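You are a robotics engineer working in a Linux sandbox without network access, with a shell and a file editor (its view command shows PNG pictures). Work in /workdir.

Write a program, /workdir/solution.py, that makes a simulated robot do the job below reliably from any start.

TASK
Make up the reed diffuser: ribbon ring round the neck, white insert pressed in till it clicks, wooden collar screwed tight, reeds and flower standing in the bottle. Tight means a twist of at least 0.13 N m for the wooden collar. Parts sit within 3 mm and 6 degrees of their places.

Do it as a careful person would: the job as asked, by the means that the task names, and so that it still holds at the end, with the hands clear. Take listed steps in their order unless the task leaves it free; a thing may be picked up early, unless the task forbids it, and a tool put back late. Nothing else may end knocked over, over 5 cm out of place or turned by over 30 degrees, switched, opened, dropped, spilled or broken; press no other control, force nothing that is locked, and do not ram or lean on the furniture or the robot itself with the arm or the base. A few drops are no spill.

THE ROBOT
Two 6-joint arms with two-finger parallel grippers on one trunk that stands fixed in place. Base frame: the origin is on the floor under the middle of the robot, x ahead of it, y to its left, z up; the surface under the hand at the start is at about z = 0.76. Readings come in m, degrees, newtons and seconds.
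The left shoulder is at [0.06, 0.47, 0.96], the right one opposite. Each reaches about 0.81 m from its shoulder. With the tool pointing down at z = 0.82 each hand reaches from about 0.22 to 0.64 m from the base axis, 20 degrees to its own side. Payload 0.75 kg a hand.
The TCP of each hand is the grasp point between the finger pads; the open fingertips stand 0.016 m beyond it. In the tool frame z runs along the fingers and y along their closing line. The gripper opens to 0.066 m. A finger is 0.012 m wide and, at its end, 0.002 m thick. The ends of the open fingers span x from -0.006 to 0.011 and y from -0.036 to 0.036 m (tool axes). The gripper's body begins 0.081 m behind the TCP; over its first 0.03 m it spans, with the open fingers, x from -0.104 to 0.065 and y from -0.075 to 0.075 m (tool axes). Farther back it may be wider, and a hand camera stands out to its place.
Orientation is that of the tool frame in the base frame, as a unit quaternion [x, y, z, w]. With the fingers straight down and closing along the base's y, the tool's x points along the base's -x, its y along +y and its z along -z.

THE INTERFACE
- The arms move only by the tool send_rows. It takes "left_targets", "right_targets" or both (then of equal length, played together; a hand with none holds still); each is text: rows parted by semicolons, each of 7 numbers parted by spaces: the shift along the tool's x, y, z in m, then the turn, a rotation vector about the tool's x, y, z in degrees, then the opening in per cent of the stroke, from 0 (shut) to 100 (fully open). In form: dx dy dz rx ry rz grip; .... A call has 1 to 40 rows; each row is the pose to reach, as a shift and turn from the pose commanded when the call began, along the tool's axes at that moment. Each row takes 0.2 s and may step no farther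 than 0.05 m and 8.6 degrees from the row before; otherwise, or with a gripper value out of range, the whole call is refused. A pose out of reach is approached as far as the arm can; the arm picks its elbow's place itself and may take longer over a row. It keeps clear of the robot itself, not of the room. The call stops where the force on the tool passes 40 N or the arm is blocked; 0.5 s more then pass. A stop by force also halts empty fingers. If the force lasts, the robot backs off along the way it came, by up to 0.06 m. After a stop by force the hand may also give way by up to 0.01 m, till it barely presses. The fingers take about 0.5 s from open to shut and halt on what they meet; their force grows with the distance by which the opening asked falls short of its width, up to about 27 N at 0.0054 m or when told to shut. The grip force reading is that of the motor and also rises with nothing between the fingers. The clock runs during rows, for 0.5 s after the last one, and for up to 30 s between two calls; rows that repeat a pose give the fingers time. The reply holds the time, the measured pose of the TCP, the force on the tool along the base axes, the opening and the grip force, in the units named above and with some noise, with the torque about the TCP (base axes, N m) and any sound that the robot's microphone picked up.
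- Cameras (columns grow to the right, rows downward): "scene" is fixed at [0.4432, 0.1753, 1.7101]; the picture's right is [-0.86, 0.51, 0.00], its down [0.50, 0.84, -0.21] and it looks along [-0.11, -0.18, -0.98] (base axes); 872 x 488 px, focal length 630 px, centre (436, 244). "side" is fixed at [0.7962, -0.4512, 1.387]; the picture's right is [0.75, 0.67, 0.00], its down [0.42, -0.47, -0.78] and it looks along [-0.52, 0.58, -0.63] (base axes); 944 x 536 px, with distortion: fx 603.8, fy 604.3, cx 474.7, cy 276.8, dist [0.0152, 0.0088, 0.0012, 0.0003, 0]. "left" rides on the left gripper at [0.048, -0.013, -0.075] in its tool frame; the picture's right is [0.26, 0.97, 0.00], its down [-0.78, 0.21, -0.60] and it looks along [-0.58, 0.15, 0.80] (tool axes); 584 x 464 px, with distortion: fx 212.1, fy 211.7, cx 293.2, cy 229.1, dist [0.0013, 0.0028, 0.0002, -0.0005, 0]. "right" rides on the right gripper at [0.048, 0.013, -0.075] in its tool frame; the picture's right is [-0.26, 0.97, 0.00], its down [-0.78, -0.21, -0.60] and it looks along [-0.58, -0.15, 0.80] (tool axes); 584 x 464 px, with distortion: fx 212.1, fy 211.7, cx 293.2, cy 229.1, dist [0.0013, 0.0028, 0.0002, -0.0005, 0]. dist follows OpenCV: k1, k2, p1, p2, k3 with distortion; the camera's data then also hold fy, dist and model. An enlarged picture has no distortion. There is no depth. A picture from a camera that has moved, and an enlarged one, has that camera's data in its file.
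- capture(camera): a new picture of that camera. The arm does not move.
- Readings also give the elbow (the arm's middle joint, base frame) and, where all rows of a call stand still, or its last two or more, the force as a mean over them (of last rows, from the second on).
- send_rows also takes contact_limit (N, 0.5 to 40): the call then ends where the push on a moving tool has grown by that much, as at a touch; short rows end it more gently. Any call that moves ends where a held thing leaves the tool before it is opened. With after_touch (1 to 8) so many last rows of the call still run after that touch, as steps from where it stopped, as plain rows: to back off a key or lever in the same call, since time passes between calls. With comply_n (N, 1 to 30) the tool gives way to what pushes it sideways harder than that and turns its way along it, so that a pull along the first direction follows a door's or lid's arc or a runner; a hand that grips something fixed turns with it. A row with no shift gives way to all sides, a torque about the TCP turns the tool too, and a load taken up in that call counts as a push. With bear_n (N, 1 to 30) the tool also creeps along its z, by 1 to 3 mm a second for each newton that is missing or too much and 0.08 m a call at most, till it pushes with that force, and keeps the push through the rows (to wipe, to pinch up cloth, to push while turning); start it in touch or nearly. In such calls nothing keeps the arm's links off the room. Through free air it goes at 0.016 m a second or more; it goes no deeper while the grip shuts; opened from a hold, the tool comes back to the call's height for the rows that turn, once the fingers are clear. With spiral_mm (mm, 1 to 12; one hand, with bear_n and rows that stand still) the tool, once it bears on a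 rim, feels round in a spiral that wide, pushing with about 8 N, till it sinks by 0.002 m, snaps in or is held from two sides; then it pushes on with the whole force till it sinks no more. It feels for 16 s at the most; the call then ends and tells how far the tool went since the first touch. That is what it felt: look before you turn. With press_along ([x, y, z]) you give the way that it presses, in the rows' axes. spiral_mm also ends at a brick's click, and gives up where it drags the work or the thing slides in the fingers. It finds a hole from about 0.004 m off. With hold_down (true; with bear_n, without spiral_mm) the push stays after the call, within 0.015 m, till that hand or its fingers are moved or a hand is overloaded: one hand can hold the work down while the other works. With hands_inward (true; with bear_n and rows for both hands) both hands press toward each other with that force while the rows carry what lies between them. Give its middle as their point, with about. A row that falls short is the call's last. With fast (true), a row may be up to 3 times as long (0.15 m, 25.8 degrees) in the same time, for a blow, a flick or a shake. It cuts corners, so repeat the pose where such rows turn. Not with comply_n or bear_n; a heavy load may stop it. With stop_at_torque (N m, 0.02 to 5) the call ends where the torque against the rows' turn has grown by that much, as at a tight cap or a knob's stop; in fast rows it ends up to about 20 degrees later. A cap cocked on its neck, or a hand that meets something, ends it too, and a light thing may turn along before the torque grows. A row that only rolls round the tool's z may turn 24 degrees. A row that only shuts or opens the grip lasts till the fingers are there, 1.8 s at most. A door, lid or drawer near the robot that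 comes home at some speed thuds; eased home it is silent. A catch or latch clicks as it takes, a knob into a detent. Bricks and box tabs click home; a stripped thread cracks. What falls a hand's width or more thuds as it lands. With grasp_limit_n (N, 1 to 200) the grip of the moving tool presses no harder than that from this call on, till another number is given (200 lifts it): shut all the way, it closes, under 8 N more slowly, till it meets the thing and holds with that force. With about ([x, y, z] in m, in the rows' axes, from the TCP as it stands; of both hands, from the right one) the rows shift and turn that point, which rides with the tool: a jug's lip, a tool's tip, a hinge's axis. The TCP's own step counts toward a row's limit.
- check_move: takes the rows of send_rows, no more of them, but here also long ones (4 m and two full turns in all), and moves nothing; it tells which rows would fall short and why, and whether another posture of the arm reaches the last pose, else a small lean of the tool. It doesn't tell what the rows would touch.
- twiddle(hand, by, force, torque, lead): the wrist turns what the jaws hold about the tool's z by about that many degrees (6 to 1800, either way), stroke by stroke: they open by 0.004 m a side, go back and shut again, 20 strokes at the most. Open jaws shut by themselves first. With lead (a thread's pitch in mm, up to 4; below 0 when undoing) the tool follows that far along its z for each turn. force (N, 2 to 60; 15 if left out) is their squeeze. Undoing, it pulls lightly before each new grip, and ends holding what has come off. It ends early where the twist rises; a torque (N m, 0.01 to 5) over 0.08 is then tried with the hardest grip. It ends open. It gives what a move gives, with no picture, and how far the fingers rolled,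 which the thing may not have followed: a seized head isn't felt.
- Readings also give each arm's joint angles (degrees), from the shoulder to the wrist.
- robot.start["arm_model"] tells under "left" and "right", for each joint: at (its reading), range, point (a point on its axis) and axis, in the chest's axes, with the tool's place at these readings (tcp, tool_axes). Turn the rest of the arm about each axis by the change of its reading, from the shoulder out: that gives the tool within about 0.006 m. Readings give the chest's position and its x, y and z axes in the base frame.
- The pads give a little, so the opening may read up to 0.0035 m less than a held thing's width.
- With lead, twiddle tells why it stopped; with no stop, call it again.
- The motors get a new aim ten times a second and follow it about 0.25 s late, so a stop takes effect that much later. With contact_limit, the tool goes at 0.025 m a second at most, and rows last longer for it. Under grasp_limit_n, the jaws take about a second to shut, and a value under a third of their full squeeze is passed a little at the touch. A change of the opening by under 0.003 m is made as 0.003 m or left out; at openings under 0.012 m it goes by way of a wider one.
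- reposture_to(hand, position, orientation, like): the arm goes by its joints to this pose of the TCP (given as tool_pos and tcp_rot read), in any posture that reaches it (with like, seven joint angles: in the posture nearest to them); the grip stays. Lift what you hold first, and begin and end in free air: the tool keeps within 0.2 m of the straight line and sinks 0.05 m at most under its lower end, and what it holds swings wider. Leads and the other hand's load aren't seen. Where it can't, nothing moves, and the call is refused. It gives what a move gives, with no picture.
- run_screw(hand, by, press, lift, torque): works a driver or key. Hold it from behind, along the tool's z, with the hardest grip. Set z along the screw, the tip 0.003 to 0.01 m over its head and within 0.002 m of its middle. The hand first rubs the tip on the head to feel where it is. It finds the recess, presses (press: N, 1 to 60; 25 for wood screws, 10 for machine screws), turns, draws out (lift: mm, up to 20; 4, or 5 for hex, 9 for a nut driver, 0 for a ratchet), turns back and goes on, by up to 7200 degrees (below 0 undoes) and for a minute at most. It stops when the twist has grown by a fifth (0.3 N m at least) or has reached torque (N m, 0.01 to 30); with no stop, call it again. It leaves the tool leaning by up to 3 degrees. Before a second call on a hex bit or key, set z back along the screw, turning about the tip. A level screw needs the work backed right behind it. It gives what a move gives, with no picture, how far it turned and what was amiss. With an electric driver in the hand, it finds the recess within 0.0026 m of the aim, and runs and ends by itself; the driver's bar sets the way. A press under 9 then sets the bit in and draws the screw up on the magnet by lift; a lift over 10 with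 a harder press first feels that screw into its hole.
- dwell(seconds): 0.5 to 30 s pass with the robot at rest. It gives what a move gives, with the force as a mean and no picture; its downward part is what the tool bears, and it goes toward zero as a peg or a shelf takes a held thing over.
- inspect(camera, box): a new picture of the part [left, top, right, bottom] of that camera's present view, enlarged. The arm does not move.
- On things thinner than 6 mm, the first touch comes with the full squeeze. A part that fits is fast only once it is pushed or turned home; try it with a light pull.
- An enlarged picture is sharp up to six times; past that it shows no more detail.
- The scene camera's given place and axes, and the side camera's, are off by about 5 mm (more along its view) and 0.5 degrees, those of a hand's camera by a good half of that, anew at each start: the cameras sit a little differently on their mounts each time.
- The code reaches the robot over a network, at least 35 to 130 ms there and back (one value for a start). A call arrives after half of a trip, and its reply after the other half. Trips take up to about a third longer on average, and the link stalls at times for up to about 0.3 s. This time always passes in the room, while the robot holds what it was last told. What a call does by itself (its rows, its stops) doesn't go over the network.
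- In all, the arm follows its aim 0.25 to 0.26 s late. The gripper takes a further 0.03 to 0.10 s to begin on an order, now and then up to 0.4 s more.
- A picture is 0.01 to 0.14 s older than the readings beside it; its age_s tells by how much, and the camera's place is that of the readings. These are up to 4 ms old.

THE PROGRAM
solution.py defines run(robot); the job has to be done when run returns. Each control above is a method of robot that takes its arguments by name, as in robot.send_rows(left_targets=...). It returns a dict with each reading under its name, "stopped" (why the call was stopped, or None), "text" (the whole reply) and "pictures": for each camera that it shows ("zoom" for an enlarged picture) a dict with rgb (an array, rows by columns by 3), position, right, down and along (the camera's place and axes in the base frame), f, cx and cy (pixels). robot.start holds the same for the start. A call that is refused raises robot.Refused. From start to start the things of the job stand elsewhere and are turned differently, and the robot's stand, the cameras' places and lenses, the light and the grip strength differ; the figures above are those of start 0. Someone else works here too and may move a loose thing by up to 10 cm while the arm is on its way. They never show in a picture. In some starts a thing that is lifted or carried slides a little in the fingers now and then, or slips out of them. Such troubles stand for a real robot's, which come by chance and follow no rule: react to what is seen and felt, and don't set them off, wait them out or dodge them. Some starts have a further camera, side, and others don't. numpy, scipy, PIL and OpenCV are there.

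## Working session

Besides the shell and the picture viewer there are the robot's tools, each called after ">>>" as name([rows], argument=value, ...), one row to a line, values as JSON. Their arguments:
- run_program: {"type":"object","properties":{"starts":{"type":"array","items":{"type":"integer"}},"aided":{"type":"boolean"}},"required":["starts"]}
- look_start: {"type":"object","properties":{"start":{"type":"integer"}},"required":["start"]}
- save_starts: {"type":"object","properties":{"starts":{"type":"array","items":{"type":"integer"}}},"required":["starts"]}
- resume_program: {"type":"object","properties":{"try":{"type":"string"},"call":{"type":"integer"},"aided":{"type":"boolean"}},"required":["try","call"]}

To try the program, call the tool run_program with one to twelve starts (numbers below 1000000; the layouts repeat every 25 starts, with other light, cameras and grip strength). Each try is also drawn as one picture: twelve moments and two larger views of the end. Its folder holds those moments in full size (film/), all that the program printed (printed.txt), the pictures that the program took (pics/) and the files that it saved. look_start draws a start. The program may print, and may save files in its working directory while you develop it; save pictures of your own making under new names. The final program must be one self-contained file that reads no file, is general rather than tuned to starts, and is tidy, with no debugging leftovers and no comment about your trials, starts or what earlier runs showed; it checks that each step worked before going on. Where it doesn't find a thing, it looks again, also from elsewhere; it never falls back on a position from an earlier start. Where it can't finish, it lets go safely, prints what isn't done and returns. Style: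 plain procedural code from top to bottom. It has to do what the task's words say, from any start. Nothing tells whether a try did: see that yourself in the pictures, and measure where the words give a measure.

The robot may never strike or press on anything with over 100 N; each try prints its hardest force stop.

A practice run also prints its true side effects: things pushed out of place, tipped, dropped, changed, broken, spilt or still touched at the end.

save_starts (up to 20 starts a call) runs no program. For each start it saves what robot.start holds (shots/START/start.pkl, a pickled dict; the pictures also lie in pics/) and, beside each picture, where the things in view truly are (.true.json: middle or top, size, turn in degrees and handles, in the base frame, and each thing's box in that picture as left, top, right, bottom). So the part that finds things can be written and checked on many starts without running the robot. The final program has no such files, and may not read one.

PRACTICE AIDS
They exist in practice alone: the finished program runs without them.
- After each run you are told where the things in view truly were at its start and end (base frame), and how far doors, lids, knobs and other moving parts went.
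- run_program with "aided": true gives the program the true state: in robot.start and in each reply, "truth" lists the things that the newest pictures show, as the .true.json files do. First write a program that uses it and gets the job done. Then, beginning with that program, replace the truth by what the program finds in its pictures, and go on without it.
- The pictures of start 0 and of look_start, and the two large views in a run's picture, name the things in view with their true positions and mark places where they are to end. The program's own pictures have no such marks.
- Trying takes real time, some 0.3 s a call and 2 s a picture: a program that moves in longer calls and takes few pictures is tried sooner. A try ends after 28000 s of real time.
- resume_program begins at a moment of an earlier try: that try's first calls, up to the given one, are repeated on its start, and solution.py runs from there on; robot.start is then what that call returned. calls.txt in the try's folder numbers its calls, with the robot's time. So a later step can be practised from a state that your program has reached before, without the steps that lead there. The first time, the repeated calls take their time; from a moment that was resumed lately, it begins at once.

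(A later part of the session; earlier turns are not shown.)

```bash
cd /workdir && cat src/p7_insert.py src/p8_collar.py
```

```text
# ---------------------------------------------------------------- the insert

# The plug has 0.2 mm of play in the bore, less than the arm can aim. Tilted, its low edge goes in first and finds the wall.
TILT, PLUG = 16.0, 0.01003


def low_edge(arm, axes):
    """The point of the tool at the lowest edge of the tilted plug, and the level direction in which that edge lies."""
    up = axes @ arm.load.axes[:, 2]
    return arm.load.place + PLUG * unit(up * up[2] - Z) @ axes, unit(up * [1, 1, 0])


def plan_tilt(cell, arm):
    """How to hold the insert over the bottle, tilted along the fingers' closing line."""
    mouth = along(cell.things["bottle"], MOUTH)
    level = upright(arm, waist_bearings(arm, mouth))
    tilts = spin(np.radians(TILT) * np.vstack([sign * unit(np.cross(Z, level[..., 1])) for sign in (1, -1)]))
    plan = best_pose(cell, arm, arm.load.place, mouth, tilts @ np.vstack([level, level]), hand_beads(0.04), bottle_parts(cell))
    if plan.score < 0:
        raise RuntimeError("the hand can't hold the insert over the bottle")
    plan.up = plan.axes @ arm.load.axes[:, 2]
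    return plan


def aim_at_bore(cell, arm, plan):
    """Bring the plug's low edge just over the bore. Gives the place of the bottle's mouth."""
    look_at_part(cell, arm, "bottle", 0.015)
    for above, tolerance in ((0.026, 0.002), (0.006, 0.0012), (0.002, 0.0008)):
        if above > 0.002:
            mouth = measure_bottle(cell, arm)
            measure_load(cell, arm)
        axes = swing(plan.axes @ arm.load.axes[:, 2], plan.up) @ plan.axes
        edge, low = low_edge(arm, axes)
        line_up(cell, arm, edge, mouth + 0.0058 * low, axes, tolerance, skew=1.5 if above > 0.002 else 3)
        lower(cell, arm, edge, mouth[2] + above, 0.002)
    return mouth


def tipped(bottle, shift):
    """The bottle, tipped over the edge of its foot so that its mouth has moved by shift."""
    rotation, pivot = spin(np.cross(Z, shift) / MOUTH), bottle.place + STACK["bottle"][0][0] * unit(shift)
    return Record(name="bottle", place=pivot + rotation @ (bottle.place - pivot), axes=rotation @ bottle.axes)


def follows(cell, arm, mouth, shift):
    """Whether the bottle's mouth has come along by a shift, rather than stayed."""
    bottle = Record(name="bottle", place=mouth - MOUTH * Z, axes=np.eye(3))
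    view = look(cell, arm, mouth - [0.05 * Z, 0 * Z], 0.035)
    fits = [refit(cell, view, guess, others_than(cell, "bottle"), reach=0.0015, slack=(0.001,) * 3, lean=1.0, edges_of=rim_outline)
            for guess in (bottle, tipped(bottle, shift))]
    moved = (along(max(fits, key=lambda found: found.count), MOUTH) - mouth) @ unit(shift)
    dbg("   follows", np.round([f.match for f in fits], 2), round(moved * 1000, 1), round(norm(shift) * 1000, 1))  #DBG
    return moved > max(norm(shift) - 0.0025, 0.002)


def hook_into_bore(cell, arm, mouth):
    """Dip the plug's low edge into the bore and draw it sideways. Gives whether that draws the bottle along."""
    edge, low = low_edge(arm, tool_pose(arm)[1])
    dbg_where(cell, arm, "aimed", edge, low, mouth)  #DBG
    for _ in range(3):
        sink(cell, arm, edge, mouth[2] - 0.0026)
        if point_now(arm, edge)[2] < mouth[2] - 0.0017:
            break
    dbg_where(cell, arm, "dip", edge, low, mouth)  #DBG
    if point_now(arm, edge)[2] > mouth[2] - 0.001:
        return False
    swivel(cell, arm, edge, mouth + 0.0165 * low)
    dbg_where(cell, arm, "swept", edge, low, mouth)  #DBG
    return follows(cell, arm, mouth, ((point_now(arm, edge) - mouth) @ low - PLUG) * low)


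def right_in_bore(cell, arm, mouth):
    """Turn the hooked insert upright, which sinks it, and let the bottle back onto its foot. Gives whether it is well in."""
    edge, low = low_edge(arm, tool_pose(arm)[1])
    sink(cell, arm, edge, mouth[2] - 0.002)
    for out in (0.0165,) * 6 + (0.012,):
        wrist_turn(cell, arm, edge, np.radians(2) * np.cross(low, Z), 0.5 * (mouth + out * low - point_now(arm, edge)))
    dbg_where(cell, arm, "turned", edge, low, mouth)  #DBG
    sink(cell, arm, edge, mouth[2] - 0.006)
    swivel(cell, arm, edge, mouth + 0.0105 * low, 0.003)
    dbg_where(cell, arm, "back", edge, low, mouth)  #DBG
    return point_now(arm, edge)[2] < mouth[2] - 0.0042


def set_into_bore(cell):
    """Fetch the insert, work it into the bottle's bore, and let go. Gives the hand that did it."""
    arm = fetch(cell, "insert")
    plan = plan_tilt(cell, arm)
    go_over(cell, arm, plan.joints, 0.055)
    for _ in range(6):
        mouth = aim_at_bore(cell, arm, plan)
        if hook_into_bore(cell, arm, mouth) and right_in_bore(cell, arm, mouth):
            break
        lift(cell, arm, 0.045)
    else:
        raise RuntimeError("the insert doesn't find the bore")
    release(cell, arm, arm.opening + 0.006)
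    lift(cell, arm, 0.03)
    set_grip(cell, arm, 0.05)
    return arm


def press_insert(cell):
    """Press the insert home with both fingertips on its rim, harder and harder, until it clicks."""
    tip, top = FINGERTIP * Z, along(cell.things["insert"], STACK["insert"][-1][2])
    plan = max((best_pose(cell, arm, tip, top, tool_axes(BEARINGS, 0), hand_beads(0.017), bottle_parts(cell)) for arm in cell.arms),
               key=lambda plan: plan.score)
    arm = plan.arm
    if plan.score < 0:
        raise RuntimeError("no hand can press on the insert")
    set_grip(cell, arm, 0.05)
    go_over(cell, arm, plan.joints, 0.045)
    for above, tolerance in ((0.025, 0.002), (0.004, 0.001)):
        found = measure_on_neck(cell, arm, "insert")
        if not found.good:
            raise RuntimeError("the insert doesn't show in the bottle")
        top = along(found, STACK["insert"][-1][2])
        line_up(cell, arm, tip, top, plan.axes, tolerance)
        lower(cell, arm, tip, top[2] + above, 0.003)
    set_grip(cell, arm, 0.017)
    home, start = top[2] - max(found.rise, 0), arm.aim
    goal = landing(arm, exact_joints(arm), tip, home - 0.005)
    for _ in range(30):
        reply = send(cell, arm, list(line(arm.aim, arm.aim + 0.7 * (goal - exact_joints(arm)), 3)[1:]))
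        if cell.clicked or reply["stopped"] or abs(arm.force[2]) > 34 or point_now(arm, tip)[2] < home - 0.0045:
            break
    dbg("   pressed", cell.clicked, arm.force, np.round((point_now(arm, tip) - top) * 1000, 1), np.round(arm.aim - start, 1))  #DBG
    send(cell, arm, list(line(arm.aim, start + RAISE, 9)[1:]))
    lift(cell, arm, 0.04)
    if not cell.clicked:
        raise RuntimeError("the insert hasn't clicked")


# ---------------------------------------------------------------- the collar

HOLD_POINT, SCREW_HEIGHT = 0.005 * Z, 0.126
# Side grasps on the bottle's body, with the camera on top: the tool's lean, and the height of the grasp.
HOLDS = [(70, 0.081), (65, 0.070), (60, 0.058), (55, 0.046)]


def hold_plans(cell, arm, place):
    """The ways in which an arm can hold a bottle that stands at a place, best first.

    The hand comes down short of the bottle and goes in from the side, so that no finger lands on the ring's bow.
    """
    lean, height, bearing = np.array([grasp + (bearing,) for grasp in HOLDS for bearing in np.arange(0, 360, 6)]).T
    axes, hand, short = tool_axes(bearing, lean, 180), hand_beads(STROKE), 0.01 * Z - 0.04 * turn(2, bearing)[..., 0]
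    joints, before = [joints_for(arm, place + height[:, None] * Z + shift - axes @ HOLD_POINT, axes) for shift in (0, short)]
    avoid = obstacles(cell, arm, bottle_parts(cell), other=False)
    bottle = placed(np.vstack([SHAPES["bottle"], beads(line(0.1 * Z, 0.122 * Z, 3), 0.021)]), place, np.eye(3))
    merit = np.minimum(np.minimum(range_left(joints), range_left(before)) / 6, 1)
    for postures in [joints] + [before + rise * RAISE for rise in (0, 3, 6, 9)]:
        able = merit > 0
        room, own = [clearance(arm, postures[able], hand, shape, table=False) for shape in (avoid, bottle)]
        merit[able] = np.min([merit[able], (room - 0.004) / 0.016, (own - 0.001) / 0.004], axis=0)
    return [Record(arm=arm, axes=axes[k], height=height[k], joints=joints[k], before=before[k], short=short[k], merit=merit[k])
            for k in np.argsort(0.1 * np.nan_to_num(awkwardness(joints)) - merit) if merit[k] > 0]


def plan_screwing(cell, place):
    """How one hand can turn the collar of a bottle at a place while the other holds it; None if they can't."""
    hand, best = hand_beads(0.049), None
    for arm in cell.arms:
        axes = tool_axes(BEARINGS, 0)
        joints, merit = merits(cell, arm, 0 * Z, place + SCREW_HEIGHT * Z, axes, hand, bottle_parts(cell))
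        order = np.argsort(joints[:, 5] * arm.mirror[5])
        joints, merit, axes = joints[order], merit[order], axes[order]
        for holder in hold_plans(cell, other_arm(cell, arm), place)[:24] if merit.max() > 0 else ():
            centres, radii = arm_beads(holder.arm, holder.joints[None], hand_beads(0.047))
            gaps = clearance(arm, joints - 0.4 * RAISE, hand, np.c_[centres[0], radii], table=False)
            both = np.minimum(merit, (gaps - 0.001) / 0.006)
            for steps in (4, 6, 8):
                windows = np.lib.stride_tricks.sliding_window_view(both, steps + 1).min(axis=1)
                k = np.argmax(windows)
                score = min(windows[k], holder.merit)
                if score > 0 and (best is None or score + 0.02 * steps > best.score):
                    best = Record(arm=arm, holder=holder, joints=joints[k], axes=axes[k], stroke=15 * steps, score=score + 0.02 * steps)
    return best


def place_bottle(cell):
    """Move the bottle by its neck, if it stands where one hand can't hold it while the other turns the collar."""
    bottle = cell.things["bottle"]
    here = plan_screwing(cell, bottle.place)
    dbg("place", here and round(here.score, 2))  #DBG
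    if here and here.score > 0.5:
        return
    options = []
    for place in free_spots(cell, bottle):
        there = plan_screwing(cell, place)
        carry = there and there.score > (here.score + 0.15 if here else 0) and plan_carry(cell, bottle, place)
        if carry and low_way_is_clear(cell, carry, place):
            options.append((min(there.score, 0.9) + min(carry.score, 1.5) - 2 * norm(place - bottle.place), len(options), carry, place))
            if len(options) >= 8:
                break
    if options:
        _, _, carry, place = max(options)
        dbg("   moving the bottle", np.round(place - bottle.place, 3))  #DBG
        take(cell, "bottle", carry)
        set_down(cell, carry.arm, place)
        dbg_true("bottle")  #DBG
    elif here is None:
        raise RuntimeError("there is no place to hold the bottle")


def low_way_is_clear(cell, carry, place):
    """Whether the bottle can be carried straight to a place, just above the table."""
    shift = place - cell.things["bottle"].place
    way = placed(SHAPES["bottle"], cell.things["bottle"].place + 0.03 * Z, np.eye(3))[None] + line(0 * shift, shift, 12)[3:, None] @ np.eye(3, 4)
    way, avoid = way.reshape(-1, 1, 4), obstacles(cell, carry.arm, ("bottle",), other=False)
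    return np.min(norm(way[..., :3] - avoid[:, :3]) - way[..., 3] - avoid[:, 3]) > 0.012


def hold_bottle(cell, holder):
    """Take hold of the bottle's body from the side."""
    arm, bottle = holder.arm, cell.things["bottle"]
    set_grip(cell, arm, STROKE)
    go_over(cell, arm, holder.before, 0.14 - holder.height)
    found = cell.things["collar"]
    view = look(cell, arm, along(found, 0.012), 0.05)
    for reach in (0.008, 0.002):
        found = refit(cell, view, found, reach=reach, slack=(0.006,) * 3, lean=1.0)
    dbg("   side view", round(found.match, 2), np.round((found.place - cell.things["collar"].place) * 1000, 1))  #DBG
    if found.match < 0.45 or norm((found.place - bottle.place)[:2]) > 0.012:
        raise RuntimeError("the bottle isn't where it was")
    place = np.r_[found.place[:2], TABLE + holder.height]
    line_up(cell, arm, HOLD_POINT, place + holder.short, holder.axes, 0.003, skew=1.0)
    if lower(cell, arm, HOLD_POINT, (place + holder.short)[2], 0.003) > 0.008:
        raise RuntimeError("the hand doesn't get down to the bottle")
    advance(cell, arm, HOLD_POINT, place + 0.003 * Z, holder.axes)
    set_grip(cell, arm, 0)
    dbg("   hold", arm.opening, np.round((point_now(arm, HOLD_POINT) - place) * 1000, 1), round(tool_pose(arm)[1][2, 1] * 57.3, 1))  #DBG
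    if not 0.042 < arm.opening < 0.051:
        raise RuntimeError("the hand missed the bottle")


def roll(cell, arm, degrees, step=15):
    """Turn the tool about its z with the last joint alone. Gives the twist against that, in N m."""
    goal = arm.aim + np.eye(6)[5] * degrees * arm.mirror[5]
    reply = send(cell, arm, list(line(arm.aim, goal, int(abs(degrees) / step + 1.99))[1:]))
    if reply["stopped"]:
        raise RuntimeError(f"the {arm.side} hand was {reply['stopped']}")
    return reply[arm.side + "_wrist_torque"][2]


def turn_till_tight(cell, arm, stroke_angle):
    """Turn the collar stroke by stroke, till the twist rises well over what is asked for, and does so again in a new grip."""
    twists, stalled = [0.04] * 3, False
    for _ in range(1200 // stroke_angle):
        set_grip(cell, arm, 0)
        if abs(arm.opening - GRASP["collar"].width + 0.001) > 0.004:
            raise RuntimeError("the hand missed the collar")
        turned, firm, rise = 0, 0, twists[-1] - 0.04
        while turned < stroke_angle:
            step = 3 if rise > 0.06 or firm else 10
            twists.append(roll(cell, arm, step))
            rise = twists[-1] - min(np.median(twists), 0.12)
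            turned, firm = turned + step, firm + step if rise > 0.16 else max(firm - step, 0)
            if rise > 0.21 or firm >= 15:
                break
        cell.screwed += turned
        dbg("   stroke", cell.screwed, np.round(twists[-6:], 2), arm.opening, np.round(tool_pose(arm)[0] * 1000, 1))  #DBG
        stalled, again = rise > 0.21 or firm >= 15, stalled and turned <= 30
        if stalled:
            roll(cell, arm, -1.5)
        if stalled and again:
            if cell.screwed < 500:
                raise RuntimeError("the collar sticks before it is down")
            return
        set_grip(cell, arm, 0.049)
        roll(cell, arm, 1.5 * stalled - turned, 22)
    raise RuntimeError("the collar doesn't get tight")


def screw_collar(cell):
    """Hold the bottle with one hand and screw the collar tight with the other."""
    plan = plan_screwing(cell, cell.things["bottle"].place)
    if plan is None:
        raise RuntimeError("the hands can't both get at the bottle")
    arm, holder = plan.arm, plan.holder.arm
    dbg("screw", arm.side, np.round(plan.joints), plan.stroke, round(plan.score, 2), plan.holder.height, np.round(plan.holder.joints))  #DBG
    hold_bottle(cell, plan.holder)
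    set_grip(cell, arm, 0.054)
    travel(cell, arm, raised(arm, plan.joints, 0.05), margin=0.015)
    base = along(cell.things["bottle"], SEAT["collar"])
    view = look(cell, arm, base + 0.012 * Z, 0.05)
    guesses = spot(view, "collar", table_grid(base[:2] - 0.06, base[:2] + 0.06), base[2])
    found = guesses and refit(cell, view, guesses[0], reach=0.003, slack=(0.004, 0.004, 0.002), lean=2.0)
    if not found or not found.good or norm(found.place - base) > 0.015:
        raise RuntimeError("the collar doesn't show on the bottle")
    dbg_compare(found)  #DBG
    line_up(cell, arm, 0 * Z, np.r_[found.place[:2], TABLE + SCREW_HEIGHT], plan.axes, 0.001, skew=1.0)
    if lower(cell, arm, 0 * Z, TABLE + SCREW_HEIGHT) > 0.005:
        raise RuntimeError("the hand doesn't get down to the collar")
    shift_joints(cell, arm, 0.7 * RAISE)  # Too little to lift the hand, but it keeps it from sinking.
    turn_till_tight(cell, arm, plan.stroke)
    set_thing(cell, Record(name="bottle", place=np.r_[tool_pose(arm)[0][:2], TABLE], axes=np.eye(3)))
    set_grip(cell, arm, 0.052)
    lift(cell, arm, 0.05)
    park(cell, arm)
    set_grip(cell, holder, STROKE)
    lift(cell, holder, 0.165 - plan.holder.height)
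    park(cell, holder)
    dbg_true("collar", "bottle")  #DBG
```

```bash
cd /workdir && cat src/p9a_sticks.py src/p9b_job.py
```

```text
# ---------------------------------------------------------------- the reeds and the flower

# Heights of a stick's tip over the standing sticks, over the hole and in it, and of the fingers when they let go.
OVER_STICKS, OVER_HOLE, IN_HOLE, LET_GO = 0.210, 0.145, 0.122, 0.218
# How far from its tip a stick is held, from the best to the worst.
STICK_GRIPS = (0.178, 0.184, 0.160, 0.140, 0.120)
# The tool's leans and rolls against a stick, from the best to the worst.
FROM_THE_SIDE = [(70, 180), (55, 180), (85, 180), (40, 180)]
FROM_ABOVE = [(90, 180), (90, 0), (80, 180), (80, 0), (105, 180), (105, 0), (120, 180), (120, 0)]


def gripped_at(load):
    return -load.place @ load.axes[:, 2]


def plan_entry(cell, arm, load):
    """How a hand can lower a stick into the bottle on the shoulder's arc, which leans it outward as it sinks."""
    hole = along(cell.things["bottle"], IN_HOLE)
    descent = RAISE * np.degrees((IN_HOLE + gripped_at(load) - LET_GO) / norm(hole - arm.shoulder))
    axes = turn(2, np.arange(0, 360, 7.5)) @ turn(1, 180) @ swing(load.axes[:, 2], -Z)
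    waist = np.nan_to_num(joints_for(arm, hole - axes @ load.place, axes)[:, 0]) * arm.mirror[0]
    axes = spin(np.radians(4) * turn(2, waist)[..., 1]) @ axes
    joints = joints_for(arm, hole - axes @ load.place, axes)
    plan = best_pose(cell, arm, 0 * Z, *links(arm, joints - descent)[2:], hand_beads(STROKE), ("reeds",))
    if plan.score > 0:
        plan.joints = plan.joints + descent
        plan.axes = links(arm, plan.joints)[3]
        plan.up = plan.axes @ load.axes[:, 2]
    return plan


def plan_stick(cell, key):
    """The best hand and way to take a stick, from the side if it stands and from above if it lies; None if there is none."""
    stick, plans = cell.things[key], []
    lies = stick.axes[2, 2] < 0.7
    for order, length in enumerate(STICK_GRIPS if lies else STICK_GRIPS[:1]):
        place, opening = along(stick, length), 0.015 if lies else 0.026
        point = (FINGERTIP - min(0.012, place[2] - TABLE - 0.0005)) * Z
        for rank, (lean, roll) in enumerate(FROM_ABOVE if lies else FROM_THE_SIDE):
            axes = stick.axes @ tool_axes(np.arange(0, 360, 7.5), lean, roll)
            downward = (axes[:, 2, 2] < 0) & (np.abs(axes[:, 2, 1]) < (0.5 if stick.name == "flower" else 0.14))
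            load = Record(place=point - length * stick.axes[:, 2] @ axes[0], axes=axes[0].T @ stick.axes)
            for arm in cell.arms:
                plan = best_pose(cell, arm, point, place, axes, hand_beads(opening), (key,), downward | (not lies))
                if plan.score > 0:
                    plan.score = min(plan.score, plan_entry(cell, arm, load).score) - 0.05 * rank - 0.1 * order
                    plan.key, plan.length, plan.opening = key, length, opening
                    plans.append(plan)
        if any(plan.score > 1.3 for plan in plans):
            break
    return max((plan for plan in plans if plan.score > 0), key=lambda plan: plan.score, default=None)


def look_at_stick(cell, arm, key):
    """Measure where a stick lies, or the block in which it stands, with a hand's camera."""
    stick = cell.things[key]
    if key in BARE:
        found = refit_stick(look(cell, arm), stick, 0.015)
    else:
        found = cell.things["block"]
        view = look(cell, arm, found.place, 0.11)
        for reach in (0.012, 0.004):
            found = refit(cell, view, found, reach=reach, slack=(0.01, 0.01, 0.003), lean=1.0)
        dbg("   block", round(found.match, 2), found.count)  #DBG
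        found = found.good and Record(full=found.full, **vars(on_table(view, found)))
    if not found:
        raise RuntimeError(f"the {stick.name} isn't where it was")
    set_thing(cell, found)
    dbg("   seen", key, np.round((along(cell.things[key], 0.178) - along(stick, 0.178)) * 1000, 1))  #DBG


def take_stick(cell, plan):
    """Grasp a stick near its top, and draw it straight up."""
    arm, key = plan.arm, plan.key
    dbg("take", key, arm.side, np.round(plan.joints), round(angle_between(plan.axes[:, 2], -Z)), round(plan.score, 2), plan.length)  #DBG
    set_grip(cell, arm, STROKE)
    go_over(cell, arm, plan.joints, 0.07)
    before = cell.things[key]
    look_at_stick(cell, arm, key)
    stick = cell.things[key]
    place, axes = along(stick, plan.length), swing(before.axes[:, 2], stick.axes[:, 2]) @ plan.axes
    set_grip(cell, arm, plan.opening)
    line_up(cell, arm, plan.point, place, axes, 0.0015)
    if lower(cell, arm, plan.point, place[2], 0.001) > 0.005:
        raise RuntimeError(f"the hand doesn't get down to the {stick.name}")
    set_grip(cell, arm, 0, 15)
    hold(arm, stick)
    arm.load.place[1] -= along(arm.load, plan.length)[1]
    dbg("   opening", arm.opening)  #DBG
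    if not holding(arm):
        raise RuntimeError(f"the hand missed the {stick.name}")
    del cell.things[key]
    if key in BARE:
        lift(cell, arm, 0.07)
    else:
        cell.things["block"].full.remove(key)
        slide(cell, arm, 0.06 * Z, 0.004)
    dbg_true("block")  #DBG


def vantages(cell, arm, points, avoid):
    """Two postures from which a hand's camera looks down on an upright row of points, from unlike sides."""
    random, tries, middle = cell.random, 6000, points.mean(axis=0)
    bearing = heading(middle - arm.shoulder) + random.uniform(-80, 80, tries)
    sight = turn(2, bearing)[..., 0] * random.uniform(0.12, 0.28, (tries, 1)) - Z * random.uniform(0.1, 0.26, (tries, 1))
    axes = tool_axes(bearing + random.uniform(-40, 40, tries), random.uniform(0, 90, tries), random.uniform(0, 360, tries))
    joints = joints_for(arm, middle - sight - axes @ arm.mount[0], axes)
    facing = angle_between(axes @ arm.mount[1][:, 2], sight) < 35
    joints = joints[facing & (range_left(joints) > 4) & (np.abs(joints[:, 3]) < 100)][:500]
    gaps = clearance(arm, joints, hand_beads(arm.opening), np.vstack([obstacles(cell, arm), avoid]))
    able = []
    for posture, gap in zip(joints[gaps > 0.035], gaps[gaps > 0.035]):
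        pose = links(arm, posture)[2:]
        view = lens(cell, arm, pose)
        screens = np.vstack([placed(finger_beads(arm.opening) + [0, 0, 0, 0.004], *pose), avoid])
        plain = ~behind(view.eye, 3 * points - 2 * view.eye, screens) & (at_height(view, points, TABLE)[:, 0] > 0.22)
        shown = np.mean((~behind(view.eye, points, screens) & in_view(view, project(view, points), 25)) * (0.7 + 0.3 * plain))
        able.append((posture, view.eye - middle, 2 * shown + 5 * min(gap, 0.06) - norm(view.eye - middle)))
    if len(able) < 2:
        raise RuntimeError(f"the {arm.side} hand finds no place to watch from")
    joints, eyes, merit = [np.array(column) for column in zip(*able)]
    apart = np.abs(np.sin(np.radians(heading(eyes)[:, None] - heading(eyes))))
    score = merit[:, None] + merit + 2 * np.minimum(apart, 0.8) - 0.002 * np.abs(joints[:, None] - joints).max(axis=2)
    pair = np.unravel_index(np.argmax(score), score.shape)
    dbg("   vantages", len(able), np.round(merit[list(pair)], 2), round(apart[pair], 2), np.round(eyes[list(pair)], 2).tolist())  #DBG
    return list(joints[list(pair)])


def watch_stick(cell, arm, lengths, reach):
    """Find a stretch of the stick in a hand with the other hand's camera, gauged by the collar.

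    Gives the normal and the offset of the plane through the camera in which the stick lies.
    """
    ends, collar = along(carried(arm), lengths), cell.things["collar"]
    for spare in (reach, 0.1):
        view, found = look(cell, other_arm(cell, arm), np.vstack([ends, collar.place]), 0.02 + spare), collar
        for width in (0.012, 0.005, 0.002):
            found = refit(cell, view, found, reach=width, slack=(0.004, 0.004, 0.002), lean=1.0)
        if found.match < 0.4:
            raise RuntimeError("the bottle isn't where it was")
        shift, sight = along(collar, 0.015) - along(found, 0.015), unit(along(found, 0.015) - view.eye)
        view.eye = view.eye + shift - sight * (shift @ sight)
        seen = trace(view, arm.load.name, *ends, spare, min(spare, 0.02))
        dbg("   watch", round(found.match, 2), np.round(shift * 1000, 1), round(seen.match, 2))  #DBG
        if seen.match > 0.42:
            normal = unit(np.cross(seen.a - view.eye, seen.b - view.eye))
            return np.r_[normal, normal @ view.eye]
    raise RuntimeError(f"the {arm.load.name} has slipped in the fingers")


def measure_stick(cell, arm, postures, reach):
    """Measure how a hand holds its stick, from two postures of the other hand. Gives by how many degrees it has swung."""
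    stick, planes = carried(arm), []
    lengths = [max(TABLE + OVER_HOLE - 0.01 - stick.place[2], 0), gripped_at(arm.load) - 0.012]
    postures.reverse()
    for joints in postures:
        if norm(other_arm(cell, arm).aim - joints) > 1:
            travel(cell, other_arm(cell, arm), joints, margin=0.04)
        planes.append(watch_stick(cell, arm, lengths, reach))
    planes, way = np.array(planes), stick.axes[:, 2]
    low, top = [np.linalg.solve(np.vstack([planes[:, :3], way]), np.r_[planes[:, 3], end @ way]) for end in along(stick, lengths)]
    dbg("   stick", np.round((np.array([low, top]) - along(stick, lengths)) * 1000, 1).tolist())  #DBG
    hold(arm, stick_at(stick.name, top - lengths[1] * unit(top - low), top))
    return angle_between(top - low, way)


def right_in_hole(cell, arm, hole, lean):
    """Turn a stick about the hole with the wrist alone, till it leans by so many degrees and its tip is off the wall."""
    before = carried(arm)
    up = np.radians(lean) * unit(before.axes[:2, 2])

    def misfit(change):
        stick = carried(arm, links(arm, joints + np.r_[0, 0, 0, change])[2:])
        off = along(stick, (hole - stick.place)[2] / stick.axes[2, 2]) - hole
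        return np.r_[off[:2] / 0.0007, (stick.axes[:2, 2] - up) / 0.03, (stick.place - before.place)[2] / 0.004, change / 10]

    for share in (0.5, 0.8):
        joints = exact_joints(arm)
        follow(cell, arm, list(line(arm.aim, arm.aim + share * np.r_[0, 0, 0, least_squares(misfit, np.zeros(3)).x], 5)[1:]))
        joints = exact_joints(arm)  #DBG
        dbg("   righted", np.round(misfit(np.zeros(3))[:5] * [0.7, 0.7, 1.7, 1.7, 4], 1))  #DBG


def aim_stick(cell, arm, plan, postures, target):
    """Bring a stick's tip over the collar so that it sinks onto a target. Gives whether it is well aimed."""
    def miss():
        return point_at(arm, landing(arm, exact_joints(arm), arm.load.place, target[2]), arm.load.place) - target

    line_up(cell, arm, arm.load.place, target, swing(plan.axes @ arm.load.axes[:, 2], plan.up) @ plan.axes, 0.001, skew=2)
    if not feel_down(cell, arm, arm.load.place, TABLE + OVER_HOLE, 0.012):
        return False
    measure_stick(cell, arm, postures, 0.012)
    dbg("   miss", np.round(miss() * 1000, 1))  #DBG
    for _ in range(4):
        if 0.0012 < norm(miss()) < 0.008:
            wrist_turn(cell, arm, arm.load.place, 0 * Z, -0.7 * miss())
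            dbg("   nudged", np.round(miss() * 1000, 1))  #DBG
    return norm(miss()) < 0.003


def sink_stick(cell, arm, postures, hole):
    """Feel a stick through the hole and on down. Gives whether it went in; its tip may land on the insert or on other sticks."""
    if not feel_down(cell, arm, arm.load.place, TABLE + 0.1, 0.003):
        return False
    measure_stick(cell, arm, postures, 0.012)
    dbg("   through", np.round((along(carried(arm), (hole - carried(arm).place)[2]) - hole) * 1000, 1))  #DBG
    return norm(along(carried(arm), (hole - carried(arm).place)[2]) - hole) < HOLE["collar"] \
        and feel_down(cell, arm, arm.load.place, TABLE + LET_GO - gripped_at(arm.load), 0.005)


def let_stick_go(cell, arm):
    set_grip(cell, arm, STROKE if arm.load.name == "flower" else 0.03)
    arm.load = None
    slide(cell, arm, 0.015 * Z - 0.07 * tool_pose(arm)[1][:, 2])


def stand_in_bottle(cell, arm):
    """Lower the stick in a hand through the collar's hole, watched by the other hand, and let go."""
    name, watcher, hole = arm.load.name, other_arm(cell, arm), along(cell.things["bottle"], IN_HOLE)
    plan = plan_entry(cell, arm, arm.load)
    if plan.score < 0:
        raise RuntimeError(f"the hand can't hold the {name} over the bottle")
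    dbg("entry", name, arm.side, np.round(plan.joints), round(plan.score, 2))  #DBG
    park(cell, watcher)
    set_grip(cell, watcher, STROKE)
    travel(cell, arm, landing(arm, plan.joints, arm.load.place, TABLE + OVER_STICKS + 0.02), pace=0.7)
    centres, radii = arm_beads(arm, plan.joints + np.array([[-9], [0], [10]]) * RAISE, hand_beads(0.01))
    postures = vantages(cell, watcher, line(hole, hole + 0.22 * Z, 12), beads(centres.reshape(-1, 3), np.tile(radii, 3)))
    # The hole is freest on the side from which the standing reeds lean away.
    for bearing in (180, 135, 225, 180, 90, 270, 0):
        if measure_stick(cell, arm, postures, 0.04) > 10 or not holding(arm):
            raise RuntimeError(f"the {name} has slipped in the fingers")
        if aim_stick(cell, arm, plan, postures, hole + 0.0025 * turn(2, bearing) @ cell.lean) and sink_stick(cell, arm, postures, hole):
            break
        dbg_stick(cell, arm, "blocked")  #DBG
        lift(cell, arm, TABLE + OVER_STICKS - carried(arm).place[2])
    else:
        raise RuntimeError(f"the {name} doesn't go into the bottle")
    right_in_hole(cell, arm, hole, 7 if name == "reed" else 0)
    dbg_stick(cell, arm, "in")  #DBG
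    cell.lean = unit(carried(arm).axes[:, 2] * [1, 1, 0])
    let_stick_go(cell, arm)
    cell.fitted.append("reeds" if name == "reed" else name)
    set_thing(cell, cell.things["bottle"])
    dbg_stick(cell, arm, "free")  #DBG
    park(cell, watcher)


def lay_down(cell, arm):
    """Lay the stick in a hand on a free strip of the table, if there is one."""
    spots, way, length = free_spots(cell, carried(arm)), arm.load.axes[:, 2], gripped_at(arm.load)
    axes, grip = tool_axes(BEARINGS, 0) @ swing(way, np.sign(way[0]) * X), along(arm.load, length)
    for place in spots:
        strips = place + (axes @ way)[:, None] * np.array([-0.15, -0.1, -0.05, 0.03])[:, None]
        free = norm(strips[:, :, None] - spots).min(axis=2).max(axis=1) < 0.025
        plan = best_pose(cell, arm, grip, place + 0.022 * Z, axes, hand_beads(0.03), allowed=free)
        if plan.score > 1.4:
            go_over(cell, arm, plan.joints, 0.05)
            line_up(cell, arm, grip, place + 0.022 * Z, plan.axes, 0.005, skew=3)
            lower(cell, arm, grip, TABLE + 0.02, 0.003)
            let_stick_go(cell, arm)
            return


def put_stick(cell, name):
    if holder_of(cell, name) is None:
        plans = [plan_stick(cell, key) for key, thing in cell.things.items() if thing.name == name]
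        if not any(plans):
            raise RuntimeError(f"no hand can bring the {name} to the bottle")
        take_stick(cell, max(filter(None, plans), key=lambda plan: plan.score))
    stand_in_bottle(cell, holder_of(cell, name))


# ---------------------------------------------------------------- the job

def hover_over_bottle(cell):
    """Bring a hand to look down on the bottle's neck."""
    mouth = along(cell.things["bottle"], MOUTH)
    axes = np.vstack([tool_axes(BEARINGS, *lean) for lean in LEANS[:4]])
    plan = max((best_pose(cell, arm, 0 * Z, mouth, axes, hand_beads(STROKE), bottle_parts(cell)) for arm in cell.arms),
               key=lambda plan: plan.score)
    if plan.score < 0:
        raise RuntimeError("no hand gets over the bottle")
    set_grip(cell, plan.arm, STROKE)
    go_over(cell, plan.arm, plan.joints, 0.055)
    return plan.arm


def fit_part(cell, name):
    """Put a round part on the bottle and check it there. One that is neither held nor on the table may be there already."""
    if name not in cell.things and not holder_of(cell, name):
        arm = hover_over_bottle(cell)
    elif name == "insert":
        arm = set_into_bore(cell)
    else:
        arm = slip_over_neck(cell, name, SHOULDER + 0.002 if name == "ring" else 0.1085)
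    check_on_neck(cell, arm, name)


def loose(cell, name):
    return sum(thing.name == name for key, thing in cell.things.items() if key not in cell.fitted) + bool(holder_of(cell, name))


def put_reeds(cell):
    """Stand the reeds in the bottle, till the block is seen to be empty and none is left on the table."""
    while True:
        if not loose(cell, "reed"):
            search(cell, ["block"])
        if not loose(cell, "reed") and cell.fitted.count("reeds") < cell.reeds and search(cell, ["reed"]):
            print("A reed is neither in the block nor on the table; it may be in the bottle.")
        if not loose(cell, "reed"):
            return
        put_stick(cell, "reed")


def put_flower(cell):
    if not loose(cell, "flower") and search(cell, ["flower"]):
        raise RuntimeError("the flower isn't to be seen")
    put_stick(cell, "flower")


def back_off(cell, arm):
    """Get a hand clear of its work. It keeps a part that it still holds, but puts the bottle down."""
    if arm.load and not holding(arm):
        if arm.load.name in BARE:
            let_stick_go(cell, arm)
        arm.load = None
    if arm.load and arm.load.name == "bottle":
        lower(cell, arm, arm.load.place, TABLE - 0.002)
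        release(cell, arm, STROKE)
    if arm.load is None:
        set_grip(cell, arm, arm.opening + 0.02)
    lowest = placed(hand_beads(arm.opening, arm.load), *tool_pose(arm))[:, 2].min()
    height = TABLE + (OVER_STICKS if "reeds" in cell.fitted else 0.15) - lowest
    if height > 0:
        lift(cell, arm, height)
    park(cell, arm)


def put_aside(cell, arm):
    """Put what a hand holds on a free place of the table."""
    if arm.load.name in BARE:
        return lay_down(cell, arm)
    for place in free_spots(cell, carried(arm)):
        if plan_set_down(cell, arm, place).score > 1.5:
            return set_down(cell, arm, place)


def recover(cell, afresh):
    """After trouble, clear the hands and find out where everything is now. To start afresh, what is held is put down."""
    for arm in sorted(cell.arms, key=lambda arm: -arm.read_place[2]):
        back_off(cell, arm)
    cell.things.pop("reed", None)
    names = [name for name in ("bottle", "ring", "insert", "collar", "block", "flower") if name not in cell.fitted]
    if "bottle" in search(cell, [name for name in names if not holder_of(cell, name)]):
        raise RuntimeError("the bottle isn't to be seen")
    for arm in cell.arms:
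        if afresh and arm.load:
            put_aside(cell, arm)


def persist(cell, step, *arguments):
    """Try a step, and again after each trouble, up to eight times. Gives whether it was done."""
    for attempt in range(8):
        try:
            if attempt:
                recover(cell, afresh=attempt % 3 == 2)
            step(cell, *arguments)
            return True
        except (RuntimeError, cell.robot.Refused) as trouble:
            print(f"Trouble: {trouble}.")
            dbg("TROUBLE", trouble)  #DBG
            dbg_trouble(cell)  #DBG
    return False


def let_go(cell):
    """Put down what the hands still hold, and take them away."""
    for arm in sorted(cell.arms, key=lambda arm: -arm.read_place[2]):
        try:
            back_off(cell, arm)
            if arm.load:
                put_aside(cell, arm)
            park(cell, arm)
        except (RuntimeError, cell.robot.Refused) as trouble:
            print(f"Trouble: {trouble}.")


STEPS = [("finding the things", get_ready), ("making room round the bottle", place_bottle),
         ("the ring", fit_part, "ring"), ("the insert", fit_part, "insert"), ("pressing the insert in", press_insert),
         ("keeping room round the bottle", place_bottle), ("the collar", fit_part, "collar"), ("tightening the collar", screw_collar),
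         ("the reeds", put_reeds), ("the flower", put_flower)]


def run(robot):
    cell = make_cell(robot)
    left = list(STEPS)
    while left and persist(cell, *left[0][1:]):
        left.pop(0)
    let_go(cell)
    print("Not done: " + ", ".join(step[0] for step in left) + "." if left else "The diffuser is made up.")
```

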